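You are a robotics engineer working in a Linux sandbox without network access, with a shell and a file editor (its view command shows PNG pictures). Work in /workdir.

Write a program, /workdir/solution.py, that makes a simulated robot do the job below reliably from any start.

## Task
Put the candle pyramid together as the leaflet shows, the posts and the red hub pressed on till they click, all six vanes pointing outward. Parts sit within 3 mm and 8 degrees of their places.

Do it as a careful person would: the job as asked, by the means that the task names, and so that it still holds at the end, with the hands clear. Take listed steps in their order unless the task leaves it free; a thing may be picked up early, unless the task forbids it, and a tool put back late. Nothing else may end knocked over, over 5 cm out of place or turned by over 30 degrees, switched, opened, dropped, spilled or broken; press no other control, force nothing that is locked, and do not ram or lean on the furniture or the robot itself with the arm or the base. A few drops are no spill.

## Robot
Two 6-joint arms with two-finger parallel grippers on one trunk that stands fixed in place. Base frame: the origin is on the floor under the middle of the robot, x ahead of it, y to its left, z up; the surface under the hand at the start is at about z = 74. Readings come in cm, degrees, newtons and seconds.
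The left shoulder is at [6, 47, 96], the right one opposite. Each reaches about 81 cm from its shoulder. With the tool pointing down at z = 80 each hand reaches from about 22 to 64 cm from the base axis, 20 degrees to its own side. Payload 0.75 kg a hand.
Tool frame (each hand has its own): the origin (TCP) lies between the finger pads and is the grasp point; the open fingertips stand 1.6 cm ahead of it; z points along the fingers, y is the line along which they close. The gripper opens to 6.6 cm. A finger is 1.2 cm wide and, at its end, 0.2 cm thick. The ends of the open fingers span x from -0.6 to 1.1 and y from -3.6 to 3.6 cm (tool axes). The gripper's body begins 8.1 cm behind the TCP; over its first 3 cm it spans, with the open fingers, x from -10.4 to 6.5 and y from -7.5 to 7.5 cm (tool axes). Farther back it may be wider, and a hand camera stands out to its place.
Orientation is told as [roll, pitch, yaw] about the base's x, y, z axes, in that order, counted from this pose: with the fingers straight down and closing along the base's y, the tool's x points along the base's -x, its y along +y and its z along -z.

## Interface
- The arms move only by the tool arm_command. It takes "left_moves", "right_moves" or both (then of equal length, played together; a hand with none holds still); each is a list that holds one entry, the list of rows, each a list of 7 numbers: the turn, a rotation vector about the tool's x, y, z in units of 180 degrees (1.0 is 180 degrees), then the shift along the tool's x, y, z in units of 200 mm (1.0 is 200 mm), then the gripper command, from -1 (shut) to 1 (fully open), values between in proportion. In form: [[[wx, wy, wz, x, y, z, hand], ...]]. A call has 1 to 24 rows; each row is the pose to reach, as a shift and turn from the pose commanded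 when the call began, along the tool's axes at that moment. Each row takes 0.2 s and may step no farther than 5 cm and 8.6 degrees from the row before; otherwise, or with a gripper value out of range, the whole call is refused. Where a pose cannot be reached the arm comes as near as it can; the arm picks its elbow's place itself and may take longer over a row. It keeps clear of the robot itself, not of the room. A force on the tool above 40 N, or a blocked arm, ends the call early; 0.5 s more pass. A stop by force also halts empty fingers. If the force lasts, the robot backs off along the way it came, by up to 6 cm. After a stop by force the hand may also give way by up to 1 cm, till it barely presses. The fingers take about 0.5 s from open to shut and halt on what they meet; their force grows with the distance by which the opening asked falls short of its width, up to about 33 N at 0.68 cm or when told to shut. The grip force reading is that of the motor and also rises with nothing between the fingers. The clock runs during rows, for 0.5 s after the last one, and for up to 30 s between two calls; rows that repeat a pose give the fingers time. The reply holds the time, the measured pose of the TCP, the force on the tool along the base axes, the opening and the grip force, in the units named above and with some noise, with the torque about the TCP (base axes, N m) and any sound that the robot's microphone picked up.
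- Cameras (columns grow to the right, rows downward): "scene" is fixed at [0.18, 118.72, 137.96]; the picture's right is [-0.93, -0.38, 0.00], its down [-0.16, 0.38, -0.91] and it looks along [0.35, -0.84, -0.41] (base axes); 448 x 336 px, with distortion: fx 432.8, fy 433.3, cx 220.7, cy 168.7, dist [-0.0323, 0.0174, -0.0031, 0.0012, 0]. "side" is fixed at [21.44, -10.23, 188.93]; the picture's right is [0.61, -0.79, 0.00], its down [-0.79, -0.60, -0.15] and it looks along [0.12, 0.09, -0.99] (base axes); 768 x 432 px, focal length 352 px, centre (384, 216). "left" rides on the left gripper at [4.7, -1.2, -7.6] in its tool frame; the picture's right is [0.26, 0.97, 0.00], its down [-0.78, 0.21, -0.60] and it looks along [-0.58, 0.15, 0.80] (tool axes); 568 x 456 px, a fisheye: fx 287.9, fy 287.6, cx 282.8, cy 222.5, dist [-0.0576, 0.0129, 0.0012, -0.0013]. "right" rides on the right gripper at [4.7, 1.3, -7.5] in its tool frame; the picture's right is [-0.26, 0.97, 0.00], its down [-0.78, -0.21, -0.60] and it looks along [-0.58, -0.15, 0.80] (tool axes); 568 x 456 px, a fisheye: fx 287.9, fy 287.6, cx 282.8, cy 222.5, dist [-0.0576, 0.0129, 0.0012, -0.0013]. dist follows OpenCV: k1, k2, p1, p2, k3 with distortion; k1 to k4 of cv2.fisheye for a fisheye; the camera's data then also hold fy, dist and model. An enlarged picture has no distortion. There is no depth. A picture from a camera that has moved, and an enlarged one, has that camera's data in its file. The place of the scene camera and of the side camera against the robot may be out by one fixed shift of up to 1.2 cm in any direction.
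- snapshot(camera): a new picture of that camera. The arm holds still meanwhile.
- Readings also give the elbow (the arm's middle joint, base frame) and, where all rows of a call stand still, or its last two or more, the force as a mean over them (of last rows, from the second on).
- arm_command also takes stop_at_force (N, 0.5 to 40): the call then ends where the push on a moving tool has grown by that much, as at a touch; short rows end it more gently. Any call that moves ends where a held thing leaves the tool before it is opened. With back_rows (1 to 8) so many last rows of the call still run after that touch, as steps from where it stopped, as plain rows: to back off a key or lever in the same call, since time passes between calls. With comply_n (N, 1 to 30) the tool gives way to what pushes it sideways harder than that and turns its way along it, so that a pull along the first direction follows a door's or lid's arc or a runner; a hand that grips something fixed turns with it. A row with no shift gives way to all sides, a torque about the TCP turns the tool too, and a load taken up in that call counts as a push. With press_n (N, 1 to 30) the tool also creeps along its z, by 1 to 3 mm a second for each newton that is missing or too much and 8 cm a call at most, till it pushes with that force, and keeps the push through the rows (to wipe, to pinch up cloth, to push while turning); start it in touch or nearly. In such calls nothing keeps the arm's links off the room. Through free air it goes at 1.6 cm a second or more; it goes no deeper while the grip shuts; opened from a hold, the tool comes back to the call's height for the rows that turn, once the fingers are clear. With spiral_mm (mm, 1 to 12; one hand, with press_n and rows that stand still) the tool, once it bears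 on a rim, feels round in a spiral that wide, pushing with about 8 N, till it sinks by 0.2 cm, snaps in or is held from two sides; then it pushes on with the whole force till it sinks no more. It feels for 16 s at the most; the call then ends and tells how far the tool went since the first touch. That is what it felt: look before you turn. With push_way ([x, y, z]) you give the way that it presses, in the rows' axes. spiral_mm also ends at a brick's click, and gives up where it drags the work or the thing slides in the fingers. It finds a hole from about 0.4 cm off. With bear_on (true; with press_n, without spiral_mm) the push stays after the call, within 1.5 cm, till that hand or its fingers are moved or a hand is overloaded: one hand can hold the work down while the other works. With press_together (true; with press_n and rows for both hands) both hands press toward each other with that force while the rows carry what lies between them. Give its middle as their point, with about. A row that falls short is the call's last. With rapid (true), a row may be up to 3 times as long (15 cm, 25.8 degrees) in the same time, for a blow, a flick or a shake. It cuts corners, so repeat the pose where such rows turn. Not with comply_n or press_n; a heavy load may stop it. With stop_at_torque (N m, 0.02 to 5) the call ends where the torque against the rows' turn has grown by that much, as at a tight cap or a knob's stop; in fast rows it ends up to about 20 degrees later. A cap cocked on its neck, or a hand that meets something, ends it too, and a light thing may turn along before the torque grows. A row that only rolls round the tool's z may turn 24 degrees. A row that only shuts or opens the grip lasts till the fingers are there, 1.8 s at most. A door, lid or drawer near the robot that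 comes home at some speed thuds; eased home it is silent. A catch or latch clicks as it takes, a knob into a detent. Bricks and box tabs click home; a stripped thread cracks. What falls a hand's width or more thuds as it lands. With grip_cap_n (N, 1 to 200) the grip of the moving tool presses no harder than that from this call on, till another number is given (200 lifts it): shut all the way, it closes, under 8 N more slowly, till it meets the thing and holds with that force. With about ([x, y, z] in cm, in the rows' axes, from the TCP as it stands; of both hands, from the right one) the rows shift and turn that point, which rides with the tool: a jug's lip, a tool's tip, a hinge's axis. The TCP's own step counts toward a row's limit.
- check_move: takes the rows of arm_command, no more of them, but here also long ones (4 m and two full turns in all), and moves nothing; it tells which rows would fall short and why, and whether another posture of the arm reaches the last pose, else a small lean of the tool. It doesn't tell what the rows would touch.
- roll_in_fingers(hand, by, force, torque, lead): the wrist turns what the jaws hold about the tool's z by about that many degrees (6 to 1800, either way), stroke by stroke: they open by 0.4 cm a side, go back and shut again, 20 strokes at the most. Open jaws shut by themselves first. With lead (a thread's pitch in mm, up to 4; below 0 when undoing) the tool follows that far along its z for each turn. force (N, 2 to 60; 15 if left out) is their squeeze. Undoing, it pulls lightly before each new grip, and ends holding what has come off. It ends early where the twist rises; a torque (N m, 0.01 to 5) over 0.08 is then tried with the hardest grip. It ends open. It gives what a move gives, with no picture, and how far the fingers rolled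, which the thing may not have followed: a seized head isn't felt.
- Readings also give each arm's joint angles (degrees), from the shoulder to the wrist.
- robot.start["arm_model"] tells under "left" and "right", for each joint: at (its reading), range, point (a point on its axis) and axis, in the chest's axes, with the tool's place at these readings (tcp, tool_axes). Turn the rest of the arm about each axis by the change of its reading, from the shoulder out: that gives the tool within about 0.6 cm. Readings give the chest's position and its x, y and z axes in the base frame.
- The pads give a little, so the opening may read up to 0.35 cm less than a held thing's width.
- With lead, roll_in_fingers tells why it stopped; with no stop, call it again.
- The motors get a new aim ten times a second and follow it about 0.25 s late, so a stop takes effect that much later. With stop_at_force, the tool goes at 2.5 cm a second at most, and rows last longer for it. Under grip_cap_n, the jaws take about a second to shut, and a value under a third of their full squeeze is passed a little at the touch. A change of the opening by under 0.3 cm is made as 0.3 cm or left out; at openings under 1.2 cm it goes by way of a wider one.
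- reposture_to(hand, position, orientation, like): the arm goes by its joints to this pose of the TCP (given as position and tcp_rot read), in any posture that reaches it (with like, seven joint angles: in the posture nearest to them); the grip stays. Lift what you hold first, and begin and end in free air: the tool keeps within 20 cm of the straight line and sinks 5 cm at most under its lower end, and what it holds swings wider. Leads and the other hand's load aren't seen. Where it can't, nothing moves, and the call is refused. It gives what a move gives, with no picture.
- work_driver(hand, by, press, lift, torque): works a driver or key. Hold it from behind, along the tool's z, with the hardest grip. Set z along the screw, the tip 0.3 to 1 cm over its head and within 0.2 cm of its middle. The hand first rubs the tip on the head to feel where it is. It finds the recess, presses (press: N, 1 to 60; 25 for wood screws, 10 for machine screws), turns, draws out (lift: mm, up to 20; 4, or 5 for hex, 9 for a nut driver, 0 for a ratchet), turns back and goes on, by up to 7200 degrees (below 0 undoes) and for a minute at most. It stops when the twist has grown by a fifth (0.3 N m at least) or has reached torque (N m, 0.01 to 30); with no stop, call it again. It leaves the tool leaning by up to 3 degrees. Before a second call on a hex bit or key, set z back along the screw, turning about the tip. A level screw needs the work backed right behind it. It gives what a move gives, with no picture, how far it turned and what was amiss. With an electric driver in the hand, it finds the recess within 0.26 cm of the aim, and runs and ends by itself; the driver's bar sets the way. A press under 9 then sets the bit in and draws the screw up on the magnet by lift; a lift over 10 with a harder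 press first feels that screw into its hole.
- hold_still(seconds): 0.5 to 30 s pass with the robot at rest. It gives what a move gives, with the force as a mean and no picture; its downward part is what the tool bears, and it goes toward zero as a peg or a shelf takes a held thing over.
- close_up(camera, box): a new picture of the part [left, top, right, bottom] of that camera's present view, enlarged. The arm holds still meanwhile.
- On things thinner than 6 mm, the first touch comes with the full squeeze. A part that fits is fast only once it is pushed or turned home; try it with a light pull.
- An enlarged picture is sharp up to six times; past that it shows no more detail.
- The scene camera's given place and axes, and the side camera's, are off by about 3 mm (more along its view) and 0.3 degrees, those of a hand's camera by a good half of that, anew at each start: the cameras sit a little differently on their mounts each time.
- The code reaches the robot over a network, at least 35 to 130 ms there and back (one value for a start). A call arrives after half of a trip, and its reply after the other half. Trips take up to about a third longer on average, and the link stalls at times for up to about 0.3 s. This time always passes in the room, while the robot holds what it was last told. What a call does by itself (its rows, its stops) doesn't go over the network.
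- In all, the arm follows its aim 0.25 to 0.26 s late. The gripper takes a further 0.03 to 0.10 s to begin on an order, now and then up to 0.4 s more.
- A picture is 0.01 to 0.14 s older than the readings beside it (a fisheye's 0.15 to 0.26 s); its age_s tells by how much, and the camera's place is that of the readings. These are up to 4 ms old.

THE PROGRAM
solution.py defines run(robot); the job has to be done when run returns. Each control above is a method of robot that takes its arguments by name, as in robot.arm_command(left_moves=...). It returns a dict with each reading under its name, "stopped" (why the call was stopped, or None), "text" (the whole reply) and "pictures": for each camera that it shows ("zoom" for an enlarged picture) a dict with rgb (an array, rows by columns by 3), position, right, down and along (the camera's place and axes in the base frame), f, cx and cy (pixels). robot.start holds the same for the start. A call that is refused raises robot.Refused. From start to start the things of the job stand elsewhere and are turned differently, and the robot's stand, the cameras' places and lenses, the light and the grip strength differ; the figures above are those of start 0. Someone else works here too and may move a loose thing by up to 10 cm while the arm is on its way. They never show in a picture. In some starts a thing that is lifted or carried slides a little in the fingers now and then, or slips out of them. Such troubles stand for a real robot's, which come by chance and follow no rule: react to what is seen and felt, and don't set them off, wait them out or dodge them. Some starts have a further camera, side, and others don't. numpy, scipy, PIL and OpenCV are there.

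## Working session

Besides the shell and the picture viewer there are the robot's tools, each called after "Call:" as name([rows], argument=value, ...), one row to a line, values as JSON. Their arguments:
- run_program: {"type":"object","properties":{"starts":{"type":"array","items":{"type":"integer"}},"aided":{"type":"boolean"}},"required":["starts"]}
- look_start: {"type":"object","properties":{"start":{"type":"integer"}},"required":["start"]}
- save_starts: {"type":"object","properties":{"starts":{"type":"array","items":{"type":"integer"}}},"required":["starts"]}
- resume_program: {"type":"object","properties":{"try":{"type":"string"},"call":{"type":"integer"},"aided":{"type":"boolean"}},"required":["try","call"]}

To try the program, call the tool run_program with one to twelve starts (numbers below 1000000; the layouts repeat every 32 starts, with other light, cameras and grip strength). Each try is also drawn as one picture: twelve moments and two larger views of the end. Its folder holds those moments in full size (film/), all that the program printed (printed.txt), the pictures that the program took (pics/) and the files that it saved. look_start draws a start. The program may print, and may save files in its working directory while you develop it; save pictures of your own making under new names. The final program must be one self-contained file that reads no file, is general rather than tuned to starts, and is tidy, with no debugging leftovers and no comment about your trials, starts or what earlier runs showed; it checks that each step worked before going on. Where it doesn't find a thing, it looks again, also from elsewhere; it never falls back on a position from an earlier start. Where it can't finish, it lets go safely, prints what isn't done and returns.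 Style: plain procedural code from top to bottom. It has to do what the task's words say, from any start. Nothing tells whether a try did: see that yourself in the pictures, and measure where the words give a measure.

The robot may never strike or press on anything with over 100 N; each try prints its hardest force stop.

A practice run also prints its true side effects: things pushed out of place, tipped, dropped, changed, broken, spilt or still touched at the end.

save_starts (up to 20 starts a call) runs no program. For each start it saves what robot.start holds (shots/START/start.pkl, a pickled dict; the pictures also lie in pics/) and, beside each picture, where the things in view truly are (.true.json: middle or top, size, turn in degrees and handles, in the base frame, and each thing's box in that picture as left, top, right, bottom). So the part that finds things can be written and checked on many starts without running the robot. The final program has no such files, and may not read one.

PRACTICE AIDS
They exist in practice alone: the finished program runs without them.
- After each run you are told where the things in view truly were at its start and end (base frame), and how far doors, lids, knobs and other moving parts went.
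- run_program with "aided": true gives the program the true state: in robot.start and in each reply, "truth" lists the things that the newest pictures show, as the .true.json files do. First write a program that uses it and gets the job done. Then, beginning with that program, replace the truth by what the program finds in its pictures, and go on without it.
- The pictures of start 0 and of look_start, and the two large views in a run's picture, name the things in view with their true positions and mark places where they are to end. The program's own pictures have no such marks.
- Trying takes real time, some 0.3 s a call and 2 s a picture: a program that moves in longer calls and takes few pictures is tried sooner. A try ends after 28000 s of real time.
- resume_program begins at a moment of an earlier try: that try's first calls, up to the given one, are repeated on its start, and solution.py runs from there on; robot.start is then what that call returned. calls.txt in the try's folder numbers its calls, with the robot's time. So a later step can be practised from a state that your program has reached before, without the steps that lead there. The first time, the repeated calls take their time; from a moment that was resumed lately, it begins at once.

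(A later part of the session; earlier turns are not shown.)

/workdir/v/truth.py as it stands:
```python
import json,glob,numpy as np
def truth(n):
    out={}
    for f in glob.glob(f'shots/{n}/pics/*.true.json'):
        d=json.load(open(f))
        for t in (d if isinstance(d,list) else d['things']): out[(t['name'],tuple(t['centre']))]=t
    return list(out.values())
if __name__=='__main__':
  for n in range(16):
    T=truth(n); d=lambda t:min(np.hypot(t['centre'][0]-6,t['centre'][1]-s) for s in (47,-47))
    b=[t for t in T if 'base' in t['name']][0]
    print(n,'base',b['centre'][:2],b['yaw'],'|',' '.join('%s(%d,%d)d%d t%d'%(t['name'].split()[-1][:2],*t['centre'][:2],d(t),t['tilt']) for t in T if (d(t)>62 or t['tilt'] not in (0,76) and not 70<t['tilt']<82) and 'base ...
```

```bash
cd /workdir && grep -n "see_hold\|press_home\|paint_field\|way_nearer" src/*.py v/dev.py && cat src/n_survey.py && cat v/sv.py && ls runs/053_start117* | head -50
```

```text
src/h2_ways.py:158:def way_nearer(world, part):
src/i2_find.py:41:def paint_field(views, floor):
src/i_see.py:79:def see_hold(world, arm, views):
src/k_do.py:68:    seen = see_hold(world, arm, [look_at(arm, part)])
src/l_place.py:130:def press_home(world, part, arm, arms):
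src/l_place.py:163:            press_home(world, part, arm, arms)
src/n_survey.py:73:    brown = paint_field(views, TABLE_HEIGHT)[PAINTS.index("brown"), round(BASE_TOP / LAYER)]
src/n_survey.py:123:    field = paint_field(views, world.table)
src/o_mend.py:124:        press_home(world, top, arm, [arm])
src/p_job.py:21:    ways += [way_nearer(world, part) for part in loose if ways[0].cost > DRAG_COST and not stands(part.pose)]


# ------------------------------------------------------------ looking over the table

TABLE_SPOTS = np.array([(x, y, 76) for x in range(26, 81, 6) for y in range(-54, 49, 6)], float)
# Till the leaflet is found, it may stand anywhere behind this.
FAR_WALL = cloud_of([box_corners((64, 66), (-120, 60), (92, 108))], 1.5)
BASE_RIM = np.array([polar(11, bearing) for bearing in range(0, 360, 30)])


def new_world(robot):
    return Record(robot=robot, arms={side: new_arm(robot, side) for side in ("left", "right")}, parts=[], fixtures=FAR_WALL,
                  table=TABLE_HEIGHT, unknown=0, chance=np.random.default_rng(0), tuning=np.zeros(24), spoiled={})


def missing(world, kind):
    """How many parts of the kind are unknown or lost."""
    return len(STEPS[kind].seats) - sum(part.kind == kind and not (part.lost and is_loose(part)) for part in world.parts)


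def lookouts(world, arm, points, count, distances, ways):
    """Postures from which the camera sees the points from new sides; ways lists from where they were seen."""
    chance, room = world.chance, room_for(world, arm)
    room.table += world.unknown
    turns = np.array([tool_turn(*angles) for angles in chance.uniform((-15, -180, -45), (55, 180, 45), (5000, 3))])
    sights = turns @ SIGHT
    eyes = chance.choice(points, len(turns)) - sights * chance.uniform(*distances, (len(turns), 1))
    poses = np.array([frame(eye - R @ arm.mount[:3, 3], R) for eye, R in zip(eyes, turns)])
    q, strain = easiest_postures(arm.shoulder, poses)
    easy = (strain < 1.5) & (poses[:, 2, 3] > room.table + 3) & (eyes[:, 0] > 20)
    q, eyes, sights = q[easy], eyes[easy], sights[easy]
    toward, nearness = unit(points - eyes[:, None]), distances[0] / norm(points - eyes[:, None], axis=2)
    worth = ((toward * sights[:, None]).sum(2) > 0.93) * np.minimum(1.4 * nearness, 1) ** 2
    chosen, usable = [], np.ones(len(q), bool)
    while len(chosen) < count and usable.any():
        novelty = np.min([norm(toward - way, axis=2) for way in ways] + [np.full(worth.shape, 0.6)], 0)
        seen = sum(way.any(1) for way in ways)
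        k = np.argmax(usable * (0.01 + (worth * novelty / (1 + seen) ** 1.5).sum(1)))
        usable[k] = False
        if all(arm_gap(r, arm, q[k], FULL_OPENING, arm.load) > 2.4 for r in (room, *sweep_of_vanes(world))):
            chosen.append(q[k])
            ways.append(toward[k] * (worth[k] > 0)[:, None])
    return chosen


def tour(world, arm, points, count, distances, ways, framed=None):
    """Takes pictures of the points from many sides, keeping above the height that a missing part may have."""
    world.unknown = max([np.ptp(SOLIDS[kind].corners, axis=0).max() + 1.5 for kind in STEPS if missing(world, kind)], default=0)
    if not other_arm(world, arm).load:
        park(world, other_arm(world, arm))
    stops, views = lookouts(world, arm, points, count, distances, ways), []
    while stops:
        q = stops.pop(np.argmin([travel(arm, arm.q, stop) for stop in stops]))
        if go(world, arm, q, None if arm.load else FULL_OPENING):
            views.append(look(arm, framed))
            mask_fingers(views[-1])
    world.unknown = 0
    return views


def balance_white(arm, views):
    """Takes the colour cast out of a camera's pictures, by the mat."""
    pixels = np.hstack([view.rgb[::6, ::6] * view.gains for view in views])
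    colour = np.median(pixels[likeness(tones(pixels), PAINT_TABLE[PAINTS.index("mat")]) > 0.5], 0)
    gains = np.clip(np.nan_to_num(MAT_COLOUR * colour[1] / colour, nan=1), 0.9, 1.1).astype(np.float32)
    arm.gains = arm.gains * gains
    for view in views:
        view.gains = arm.gains


def spot_base(views):
    """Where a brown disc of the base's size lies, or None."""
    brown = paint_field(views, TABLE_HEIGHT)[PAINTS.index("brown"), round(BASE_TOP / LAYER)]
    radius = norm(np.mgrid[-55:56, -55:56], axis=0) * CELL
    disc, beside = radius < 10, (radius > 13) & (radius < 16)
    fitting = cv2.filter2D(brown.copy(), -1, disc / disc.sum() - beside / beside.sum())
    cell = np.array(np.unravel_index(fitting.argmax(), fitting.shape))
    return frame([*(FIELD_CORNER + CELL * cell), TABLE_HEIGHT + BASE_TOP]) if fitting.max() > 0.4 else None


def tune_by_base(world, views, base):
    """Calibrates the arms by the views that show the base. Returns its pose, or None if too few do."""
    S, slack = SHAPES["base"], (4, 4, 6, 2, 2, 2)
    shares = [in_sight(view, project(view, apply(base, BASE_RIM))).mean() for view in views]
    showing = [views[k] for k in np.argsort(shares)[::-1] if shares[k] > 0.4]
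    bearings = [bearing_of(best_spin([view], S, fit([view], [guess(S, slide(view, S, base, 6), slack)]).pose, (), 60)[:3, 0])
                for view in showing[:7]]
    base = base @ spin(min(bearings, key=lambda b: abs(wrap(np.subtract(bearings, b), 120)).sum(), default=0) * EZ)
    for reach in (6, 2):
        fits = [(view, fit([view], [guess(S, slide(view, S, base, reach), slack)])) for view in showing]
        sightings = [sighting(view, found) for view, found in fits if found.score > 0.45]
        if any(sum(s.arm is arm for s in sightings) < 4 for arm in world.arms.values()):
            return None
        base = calibrate(world, sightings, base)
        for view in views:
            locate(view)
    return base


def note_fixtures(world, views, field):
    """Finds the mat, the leaflet and the racks. The bench to the right of the mat holds someone else's things."""
    world.mat = mat_of(field)
    for kind in ("leaflet", *RACKS):
        world.parts += [new_part(kind, found.pose) for found in find(world, views, field, kind, LYING[kind][0])]
    front, right = world.mat[0]
    bench = np.array([(x, right - beyond, world.table + z) for x in (front, 85)
                      for beyond, z in ((5.8, 0), (5.8, 3), (8.3, 8), (30, 8), (30, 0))])
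    world.fixtures = np.vstack([cloud_of([bench], 0.8)] + [FAR_WALL] * (first_of(world, "leaflet") is None))


def refit_racks(world, views):
    """Once it is known what lies on a rack, its size and its ends show better."""
    for rack in [part for part in world.parts if part.kind in RACKS]:
        starts = [rack.pose @ frame(shift * EX) for shift in sorted(np.arange(-9, 9.1, 1.2), key=abs)]
        known = [part for part in world.parts if part is not rack]
        fits = {kind: best_fit(world, views, kind, starts, known) for kind in RACKS}
        rack.kind = max(fits, key=lambda kind: fits[kind].score)
        rack.pose = fits[rack.kind].pose


def take_stock(world, views):
    """Adds the things that the views show and that are not yet known. Returns whether all are known."""
    field = paint_field(views, world.table)
    if len(world.parts) == 1:
        note_fixtures(world, views, field)
    for kind, in_view in [*zip(STEPS, STEPS), ("vane", "vane head")]:
        lost = [part for part in world.parts if part.kind == kind and part.lost and is_loose(part)]
        for found in find(world, views, field, in_view, missing(world, kind)) if missing(world, kind) else []:
            if lost:
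                lost.sort(key=lambda part: norm(part.pose[:3, 3] - found.pose[:3, 3]))
                part = lost.pop(0)
                part.pose, part.lost = found.pose, False
            else:
                world.parts.append(new_part(kind, found.pose))
    return not any(missing(world, kind) for kind in STEPS)


def survey(world):
    """Looks over the table, calibrates by the base, and finds the parts. Returns whether the base was found."""
    views, ways = [], []
    for _ in range(3):
        for arm in world.arms.values():
            new = tour(world, arm, TABLE_SPOTS, 12, (30, 44), ways)
            if new:
                balance_white(arm, new)
            views += new
        base = None if world.parts else spot_base(views)
        if base is not None:
            for arm in list(world.arms.values())[::-1]:
                views += tour(world, arm, base[None, :3, 3], 5, (28, 50), [], apply(base, BASE_RIM))
            base = tune_by_base(world, views, base)
            world.parts = [] if base is None else [new_part("base", base)]
        if world.parts and take_stock(world, views):
            break
    refit_racks(world, views)
    return bool(world.parts)
from devv import *
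from truth import truth
import glob,os
from PIL import Image
class Fake:
    def __init__(s,n): s.start=pickle.load(open(f'/workdir/shots/{n}/start.pkl','rb'))
def survey_data(n):
    d=sorted(glob.glob(f'/workdir/runs/*_start{n}/views.pkl'))[-1]; W=new_world(Fake(n)); views=[]
    for r,fn in zip(pickle.load(open(d,'rb')),sorted(glob.glob(os.path.dirname(d)+'/pics/*_zoom.png')),strict=True):
        rgb=np.array(Image.open(fn).convert('RGB'))
        v=view_of(dict(rgb=rgb,f=r['f'],cx=r['centre'][0],cy=r['centre'][1]),np.ones(3,np.float32)); v.arm,v.joints,v.opening,v.read=W.arms[r['side']],r['joints'],r['opening'],r['read']; v.close=r['base']; locate(v); views.append(v)
    return W,views
def calibrated(n):
    W,V=survey_data(n); W.tuning,W.base=pickle.load(open('/workdir/v/cal2.pkl','rb'))[n]; W.table=W.base[2,3]-2.4
    for k,a in enumerate(W.arms.values()): a.offsets=W.tuning[12*k:12*k+6]; a.mount=nudged(a.given_mount,W.tuning[12*k+6:12*k+12],a.given_mount[:3,3]); take_reading(a,W.robot.start)
    for v in V:
        locate(v)
        for c in finger_corners(v.opening+0.0): cv2.fillConvexPoly(v.blind,cv2.convexHull(project(v,apply(v.tool,c)).astype(np.int32)),1)
    for a in W.arms.values(): balance_white(a,[v for v in V if v.arm is a])
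    return W,V
def mosaic(V,z,res=0.1,x0=20,x1=90,y0=-62,y1=52,far=60):
    X,Y=np.meshgrid(np.arange(x1,x0,-res),np.arange(y1,y0,-res),indexing='ij'); P=np.stack([X,Y,0*X+z],-1); ims=[]
    for v in V:
        px=project(v,P).astype(np.float32); ok=in_sight(v,px)&(norm(P-v.pose[:3,3],axis=-1)<far)
        im=cv2.remap(v.rgb*v.gains,px,None,cv2.INTER_LINEAR); im[~ok]=np.nan; ims.append(im.astype(np.float16))
    import warnings; warnings.simplefilter('ignore')
    return np.nan_to_num(np.nanmedian(np.array(ims),0)).clip(0,255).astype(np.uint8)[:,:,::-1].copy()
def cks(run): return sorted(glob.glob(f'/workdir/runs/{run}/ck_*.pkl'),key=lambda f:int(f.split('_')[-2]))
def ck(run,call=0): return loadw([f for f in cks(run) if int(f.split('_')[-2])>=call][0])
def run_views(run,lo=0,hi=None,W=None):
    """the zoom pictures of the calls lo..hi as views"""
    import json
    W=W or ck(run); hi=hi or int(cks(run)[0].split('_')[-2]); d=f'/workdir/runs/{run}'
    calls=[int(l.split()[0]) for l in open(d+'/calls.txt') if 'close_up' in l]
    fs=sorted(glob.glob(d+'/pics/*_zoom.png'),key=lambda f:int(os.path.basename(f).split('_')[0])); V=[]
    looks=[json.loads(l) for l in open(d+'/looks.txt')] if os.path.exists(d+'/looks.txt') else None
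    sides=['left']*12+['right']*17+['left']*5+(['left']*12+['right']*12)*2
    for k,(c,fn) in enumerate(zip(calls,fs)):
        if not lo<=c<=hi: continue
        p=json.load(open(fn[:-3]+'json')); C=campose(p); a=W.arms[looks[k][0] if looks else sides[k]]
        q=np.array(looks[k][1]) if looks else easiest_postures(a.shoulder,C@inv(a.given_mount))[0]
        if not np.isfinite(q[0]): print('no IK',run,k); continue
        v=view_of(dict(p,rgb=np.array(Image.open(fn).convert('RGB'))),a.gains); v.arm,v.joints,v.opening,v.read,v.call=a,q,looks[k][2] if looks else 6.6,C@inv(a.given_mount),c
        locate(v); mask_fingers(v); V.append(v)
    return W,V
calls.txt
ck_103_190.3.pkl
ck_112_206.9.pkl
ck_133_228.4.pkl
ck_142_245.8.pkl
ck_163_274.9.pkl
ck_174_299.5.pkl
ck_182_317.9.pkl
ck_204_344.8.pkl
ck_213_373.8.pkl
ck_236_406.8.pkl
ck_247_426.1.pkl
ck_274_465.3.pkl
ck_284_487.6.pkl
ck_313_529.0.pkl
ck_321_543.0.pkl
ck_349_578.3.pkl
ck_361_597.0.pkl
ck_391_638.1.pkl
ck_401_653.2.pkl
ck_436_697.7.pkl
ck_444_713.5.pkl
ck_459_747.5.pkl
ck_485_784.9.pkl
ck_497_812.6.pkl
ck_504_827.9.pkl
ck_517_852.9.pkl
ck_541_885.7.pkl
ck_551_912.3.pkl
ck_558_930.9.pkl
ck_570_958.4.pkl
ck_593_992.4.pkl
ck_603_1018.1.pkl
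ck_614_1043.9.pkl
ck_625_1068.7.pkl
ck_636_1095.1.pkl
ck_648_1118.8.pkl
ck_662_1155.1.pkl
ck_671_1172.7.pkl
ck_682_1203.7.pkl
ck_690_1219.0.pkl
ck_698_1241.9.pkl
ck_709_1262.1.pkl
ck_731_1293.3.pkl
ck_740_1319.1.pkl
ck_75_124.2.pkl
ck_829_1509.3.pkl
ck_82_165.6.pkl
ck_838_1543.0.pkl
ck_850_1576.8.pkl
```

```bash
cd /workdir && cat v/dev.py && cat src/b_shape.py | head -150
```

```text
np.set_printoptions(precision=2,suppress=True,linewidth=200)
import pickle as _pk, time as _tm, os as _os, re as _re
class Trace:
    def __init__(s,robot,n=0): s._r=robot; s.start=robot.start; s.Refused=robot.Refused; s.n=n; s.t=0; s.last=None
    def __getattr__(s,name):
        f=getattr(s._r,name)
        def g(**k):
            s.n+=1
            try: r=f(**k)
            except s.Refused as e: say('    REFUSED',name,str(e)[:150]); raise
            s.t=r.get('time_s',s.t); s.last=r
            extra=[l for l in r.get('text','').split('\n') if _re.search('click|thud|crack|sound|heard|slid|left the|out of reach',l)]
            if r.get('stopped') or extra: say('   ',name,'STOP=%s'%str(r.get('stopped'))[:110],[e[-90:] for e in extra if e[:7]!='stopped'])
            return r
        return g
DBG=Record(saved=-1,n=0,moves=[],robot=None)
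_log=open('log.txt','w')
def say(*a): print('[%d %.0fs]'%(DBG.robot.n,DBG.robot.t),*a,flush=True,file=_log)
def snap(tag,view,items=()):
    im=view.rgb[:,:,::-1].copy()
    for S,T in items:
        E=seen_edges(view,S,T,most=1500)
        for p in E.pixels.round().astype(int): im[p[1]:p[1]+2,p[0]:p[0]+1]=(255,60,255)
    DBG.n+=1; cv2.putText(im,'%d %s'%(DBG.n,tag),(4,20),0,0.65,(0,255,255),2); cv2.imwrite('d%03d_%s.jpg'%(DBG.n,tag.split()[0]),im,[1,85])
_look=look; _looks=open('looks.txt','w')
def look(arm,*a,**k):
    v=_look(arm,*a,**k); print(__import__('json').dumps([arm.side,v.joints.tolist(),v.opening]),file=_looks,flush=True); return v
_follow=follow
def follow(arm,path,*a,**k):
    s=_follow(arm,path,*a,**k)
    if s: say('follow:',s,arm.q-path[-1])
    return s
_refit=refit
def refit(world,views,part,*a,**k):
    t=_tm.time(); old=pose_of(part); f=_refit(world,views,part,*a,**k); m=MIDDLES[part.kind]
    snap('%s %.2f n%d'%(part.kind,f.score,f.count),views[-1],[(SHAPES[part.kind],f.pose)])
    say('  d%d fit'%DBG.n,part.kind,views[-1].arm.side[0],'%.2f n%d'%(f.score,f.count),'turn',turn_of(f.pose@inv(old)).round(1),'shift',apply(f.pose,m)-apply(old,m),'%.1fs'%(_tm.time()-t))
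    return f
_settle=settle
def settle(arm,point,*a,**k):
    f=arm.force; m=point-arm.pose[:3,3]; r=_settle(arm,point,*a,**k); say('  settle',(100*m).round(),f.round(),'->',(100*(point-arm.pose[:3,3])).round(),arm.force.round()); return r
_go=go
def go(world,arm,goal,*a,**k):
    r=_go(world,arm,goal,*a,**k)
    if not r: say('go failed',arm.side,arm.q,goal)
    return r
def save(world):
    arms=list(world.arms.values()); keep=[(a.robot,a.reply) for a in arms]; r=world.robot
    if r.n==DBG.saved: return
    for a in arms: a.robot=None; a.reply=None
    world.robot=None; lens=[a.lens for a in arms]; DBG.saved=r.n
    for a in arms: a.lens={**a.lens,'rgb':np.zeros(a.lens['rgb'].shape[:2]+(0,),np.uint8)}
    class P(_pk.Pickler):
        def reducer_override(s,o):
            if isinstance(o,Record): return (__import__('argparse').Namespace,(),o.__dict__)
            return NotImplemented
    with open('ck_%d_%.1f.pkl'%(r.n,r.t),'wb') as f: P(f).dump((world,r.n))
    for a,(x,y),l in zip(arms,keep,lens): a.robot,a.reply,a.lens=x,y,l
    world.robot=r
def restore(robot):
    class U(_pk.Unpickler):
        def find_class(s,m,n): return Record if n=='Namespace' else super().find_class(m,n)
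    import glob
    st=robot.hold_still(seconds=0.5); t=st['time_s']; best=None
    for f in sorted(glob.glob('/workdir/runs/*/ck_*.pkl')):
        dt=abs(float(f.split('_')[-1][:-4])-t)
        if dt<40:
            world,n=U(open(f,'rb')).load()
            d=sum(norm(a.read[:3,3]-st[a.side+'_position']) for a in world.arms.values())+dt/100
            if best is None or d<=best[0]: best=(d,world,n,f)
    d,world,n,f=best; print('restored',f,round(d,2),t)
    robot=DBG.robot=world.robot=Trace(robot,n+1); robot.t=t
    for a in world.arms.values(): a.robot=robot; a.reply=st; take_reading(a,st); a.anchored=False
    for p in world.parts: p.failures=0
    world.spoiled={}; h=first_of(world,'hub')
    if h.parent is not None and h.parent.kind=='turntable': h.seat=h.parent.seat@h.seat; h.parent=h.parent.parent
    if 'patch' in globals(): patch(world)
    return world
def logged(name,fmt):
    f=globals()[name]
    def g(*a,**k):
        t=_tm.time(); r=f(*a,**k); say(name,fmt(r,*a),'(%.0fs)'%(_tm.time()-t)); return r
    globals()[name]=g
def _w(w): return 'cost %.1f %s by %d'%(w.cost,w.act,w.by)+(' %s tilt %d w%.1f/%.1f at %s'%(w.arm.side,angle(w.stance.pose[:3,2],-EZ),w.grasp.width,w.grasp.plain.width,w.part.pose[:2,3].round()) if w.act=='pick' else ' tilt %d'%angle(w.stance.pose[:3,2],-EZ) if w.act=='place' else ' %s %s'%(w.arm.side,w.shift) if w.act=='drag' else ' w%.1f'%w.grasp.width)
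for _n in ('drag','pick','hand_over','place'): logged(_n,lambda r,W,p,w:'%s %s open %s clicks %d'%(p.kind,r,[a.opening for a in W.arms.values()],sum(a.clicks for a in W.arms.values())))
logged('swing',lambda r,W,p,by:'%s %d %s'%(p.kind,by,r))

def quiet(name,report):
    f=globals()[name]
    def g(world,part,seat,*a,**k):
        global look,refit
        vs=[]; fs=[]; lk,rf=look,refit
        def look(*a,**k): vs.append(lk(*a,**k)); return vs[-1]
        def refit(*a,**k): fs.append(_refit(*a,**k)); return fs[-1]
        try: r=f(world,part,seat,*a,**k)
        finally: look,refit=lk,rf
        for v in vs: snap(name[4:],v,[(x.shape,x.pose) for x in fs]+([(SHAPES[part.kind],pose_of(part))] if len(fs)==1 else []))
        t=tip_of(part.kind); sc=' '.join('%.2f/%d'%(x.score,x.count) for x in fs)
        if r is None or r is GONE: say('  d%d'%DBG.n,name[4:],'NOT SEEN' if r is None else 'NOT SEEN GONE',part.kind,sc)
        elif name=='see_seat': say('  d%d'%DBG.n,'seat',part.kind,len(vs),sc,(100*(apply(pose_of(part),t)-apply(r,t))).round(),turn_of(pose_of(part)@inv(r)).round(1))
        else: say('  d%d'%DBG.n,'amiss',part.kind,sc,(100*r.aside[:2]).round(),'h %d lean %.1f'%(100*r.height,r.lean))
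        return r
    globals()[name]=g
quiet('see_seat',0); quiet('see_amiss',0)
_push=push_down
def push_down(arm,start,point,force,play=0.0,aside=ORIGIN):
    r=_push(arm,start,point,force,play,aside); say('    push',force,(100*aside[:2]).round(),'read',(100*(arm.pose-links(arm.shoulder,start)[2])[:3,3]).round(),(arm.q-start).round(1),np.round(arm.reply.get(arm.side+'_mean force',arm.force),1)); return r

logged('next_way',lambda r,W,k:'== %s %s'%(k,_w(r) if r.cost<np.inf else 'NO WAY'))
logged('look_for_lost',lambda r,W:'parts %d'%len(W.parts))
logged('set_down',lambda r,W,a:str(r)); logged('inspect',lambda r,W:str(r)); logged('sits_well',lambda r,W,p,*a:'%s %s'%(p.kind,r))
logged('take_stock',lambda r,W,v:'%s views %d %s'%(r,len(v),' '.join('%s%s'%(p.kind[:4],'?'*p.lost) for p in W.parts if is_loose(p) and (p.lost or not r))))
logged('tune_by_base',lambda r,W,*a:'%s table %.2f %s'%(None if r is None else r[:3,3],W.table,W.tuning.reshape(2,12)[:,:6].ravel()))
logged('press_again',lambda r,W:'missing %d'%missing_clicks(W))
_next_step=next_step
def next_step(world):
    save(world); n=sum(p.parent is not None for p in world.parts)
    if n>DBG.most: DBG.most,DBG.since=n,DBG.robot.t
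    if _os.path.exists('/workdir/STOP') or DBG.stop(world) or DBG.robot.t-DBG.since>DBG.patience: raise SystemExit
    return _next_step(world)
DBG.stop=lambda world:False; DBG.most=-1; DBG.patience=420
def run(robot):
    import resource,traceback
    try:
        if 'arm_model' not in robot.start or robot.start.get('time_s',1)>0: world=restore(robot)
        else:
            DBG.robot=Trace(robot); world=new_world(DBG.robot)
            if not survey(world): print('NO BASE'); return
            for p in world.parts: say('  :',p.kind,p.pose[:3,3].round(1),p.pose[:3,2].round(2))
            save(world); say('surveyed; MB',resource.getrusage(0).ru_maxrss//1024)
        if not any(p.parent or p.holder for p in world.parts): turn_base(world)
        assemble(world); finish(world); say('end; MB',resource.getrusage(0).ru_maxrss//1024)
    except SystemExit: print('stopped by request at',DBG.most,'parts')
    except Exception: print(traceback.format_exc()[-1500:])

_step_to=step_to
def step_to(part,goal,height,free=True):
    r=_step_to(part,goal,height,free)
    if part.kind=='crown' and height<2: say('    step',round(height,2),round(r.aside,2),round(r.height,2),turn_of(pose_of(part)@inv(goal)).round(1))
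    return r
_set_fingers=set_fingers
def set_fingers(arm,span,rows,force=FULL_GRIP):
    r=_set_fingers(arm,span,rows,force)
    if span==0: say('    shut',force,arm.opening,arm.reply[arm.side+'_grasp_force'])
    return r


# ------------------------------------------------------------------ shapes
# A shape holds sample points on its edges, on the flanks of its turned pieces (whose outline
# depends on the eye), and convex pieces that hide what lies behind them.

SPACING = 0.22
SIDES = 12


def piece(corners):
    """The planes of a convex piece, filled up to a fixed number."""
    planes = np.unique(ConvexHull(corners).equations.round(4), axis=0)
    return np.vstack([planes, np.tile(planes[0], (SIDES + 4 - len(planes), 1))])


def edge_rows(points, tangents, first, second, paint, sharp):
    """Rows of point, tangent, the normals of both faces, paint and whether it shows as a crease."""
    columns = [np.broadcast_to(a, points.shape) for a in (points, tangents, first, second)]
    return np.hstack(columns + [np.tile([PAINTS.index(paint), sharp], (len(points), 1))])


def circle(radius, z, first, second, paint, sharp, spacing=SPACING):
    """A circular edge; the normals are given by their radial and axial parts."""
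    count = int(np.clip(6.3 * round(radius, 1) / spacing, 16, 150))
    a = (np.arange(count) + 0.5) * 2 * np.pi / count
    out = np.stack([np.cos(a), np.sin(a), 0 * a], 1)
    normals = [out * n[0] + EZ * n[1] for n in (first, second)]
    return edge_rows(out * radius + EZ * z, np.cross(EZ, out), *normals, paint, sharp)


def shape(edges=(), flanks=(), pieces=(), corners=()):
    return Record(edges=np.vstack([np.zeros((0, 14)), *edges]), flanks=np.vstack([np.zeros((0, 9)), *flanks]),
                  pieces=np.array(pieces).reshape(-1, SIDES + 4, 4), corners=list(corners))


def turned(profile, paint, creases=()):
    """A body turned about z; the profile lists (radius, z) from the bottom up."""
    profile = np.array(profile, float)
    steps = np.diff(profile, axis=0)
    normals = unit(np.stack([steps[:, 1], -steps[:, 0]], 1))
    edges, flanks, corners = [], [], []
    for k, (radius, z) in enumerate(profile):
        if 0 < k < len(steps) and radius > 0.03 and np.linalg.det(steps[k - 1:k + 1]) > 0:
            edges.append(circle(radius, z, normals[k - 1], normals[k], paint, k in creases))
    for (r0, z0), (r1, z1) in zip(profile, profile[1:]):
        if z1 - z0 > 0.01:
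            count = max(1, round(np.hypot(r1 - r0, z1 - z0) / SPACING))
            for s in (np.arange(count) + 0.5) / count:
                flanks.append([0, 0, z0 + s * (z1 - z0), 0, 0, 1, r0 + s * (r1 - r0), (r1 - r0) / (z1 - z0),
                               PAINTS.index(paint)])
            corners.append(np.array([polar(max(r, 0.02), a, z) for r, z in ((r0, z0), (r1, z1))
                                     for a in np.arange(SIDES) * 360 / SIDES]))
    return shape(edges, flanks, [piece(c) for c in corners], corners)


def line(a, b, first, second, paint, sharp, inset=0.0):
    count = max(1, round(norm(b - a) / SPACING * 1.5))
    s = inset + (np.arange(count) + 0.5) / count * (norm(b - a) - 2 * inset)
    return edge_rows(a + s[:, None] * unit(b - a), unit(b - a), first, second, paint, sharp)


def block(corners, paint, inset=0.0):
    """The convex body of the corners."""
    corners = np.array(corners, float)
    hull, edges = ConvexHull(corners), []
    for k, (face, neighbours) in enumerate(zip(hull.simplices, hull.neighbors)):
        for other in neighbours[neighbours > k]:
            if angle(hull.equations[k, :3], hull.equations[other, :3]) > 3:
                a, b = corners[np.intersect1d(face, hull.simplices[other])]
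                edges.append(line(a, b, hull.equations[k, :3], hull.equations[other, :3], paint, False, inset))
    return shape(edges, [], [piece(corners * 0.97 + corners.mean(0) * 0.03)], [corners])


def slab(rim, z0, z1, paint, inset=0.0):
    return block([(x, y, z) for z in (z0, z1) for x, y in rim], paint, inset)


def oblong(dx, dy):
    return [(dx / 2, -dy / 2), (dx / 2, dy / 2), (-dx / 2, dy / 2), (-dx / 2, -dy / 2)]


def round_hole(radius, z):
    return shape([circle(radius, z + 0.01, (0, 1), (1, 0), "hole", 2, 0.1)])


def square_hole(width, z):
    rim = np.array([[x, y, z + 0.01] for x, y in oblong(width, width)])
    return shape([line(rim[k - 1], rim[k], EZ, unit(np.cross(rim[k] - rim[k - 1], EZ)), "hole", 2, 0.06)
                  for k in range(4)])


def placed(S, T):
    R = T[:3, :3]
    edges, flanks = S.edges.copy(), S.flanks.copy()
    edges[:, :12] = (edges[:, :12].reshape(-1, 3) @ R.T).reshape(-1, 12)
    flanks[:, :6] = (flanks[:, :6].reshape(-1, 3) @ R.T).reshape(-1, 6)
    edges[:, :3] += T[:3, 3]
    flanks[:, :3] += T[:3, 3]
    return Record(edges=edges, flanks=flanks, pieces=S.pieces @ inv(T), corners=[apply(T, c) for c in S.corners])


def joined(*shapes):
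    return shape([s.edges for s in shapes], [s.flanks for s in shapes], np.concatenate([s.pieces for s in shapes]),
                 [c for s in shapes for c in s.corners])


def around(S, radius, count, first=0.0):
    return joined(*[placed(S, spin((first + 360 * k / count) * EZ) @ frame(radius * EX)) for k in range(count)])


def hidden(points, eye, pieces):
    """Which points have a piece between them and the eye."""
    if not len(pieces) or not len(points):
        return np.zeros(len(points), bool)
    planes = pieces.astype(np.float32)
    at_eye = planes[..., :3] @ eye.astype(np.float32) + planes[..., 3]
    rays = (points - eye).astype(np.float32)
    slope = (rays @ planes[..., :3].reshape(-1, 3).T).reshape(len(points), *at_eye.shape)
    slope[slope == 0] = 1e-9
    t = -at_eye / slope
    enter = np.where(slope < 0, t, 0).max(2)
    leave = np.where(slope > 0, t, 1).min(2)
    return (enter < np.minimum(leave, 1 - 0.03 / norm(rays, axis=1, keepdims=True))).any(1)


def outline(S, eye):
    """The edges that may show from the eye: points, tangents, outward ways, paints, kinds.

    Kind 0 has the paint on its inner side alone, 1 is a crease, 2 the rim of a hole."""
    P, D, A, B = (S.edges[:, k:k + 3] for k in (0, 3, 6, 9))
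    sight = unit(eye - P)
    a, b = (A * sight).sum(1), (B * sight).sum(1)
    rim = S.edges[:, 13] == 2
    border = (a * b < 0) & ~rim
    crease = (np.minimum(a, b) > 0.25) & (S.edges[:, 13] == 1)
    show = border | crease | (rim & (a > 0.15))
    rows = [np.hstack([P, D, np.where(rim[:, None], B, A + B), S.edges[:, 12:13],
                       (crease + 2 * rim)[:, None]])[show]]
    C, Z, radius, slope = S.flanks[:, :3], S.flanks[:, 3:6], S.flanks[:, 6:7], S.flanks[:, 7:8]
    height = ((eye - C) * Z).sum(1, keepdims=True)
    across = eye - C - height * Z
    cos = (radius + slope * height) / np.maximum(norm(across, axis=1, keepdims=True), 1e-6)
    for sign in (1, -1):
        out = cos * unit(across) + sign * np.sqrt(np.maximum(1 - cos ** 2, 0)) * np.cross(Z, unit(across))
        rows.append(np.hstack([C + radius * out, unit(Z + slope * out), out - slope * Z, S.flanks[:, 8:],
                               0 * cos])[abs(cos[:, 0]) < 0.98])
    return np.vstack(rows)
```

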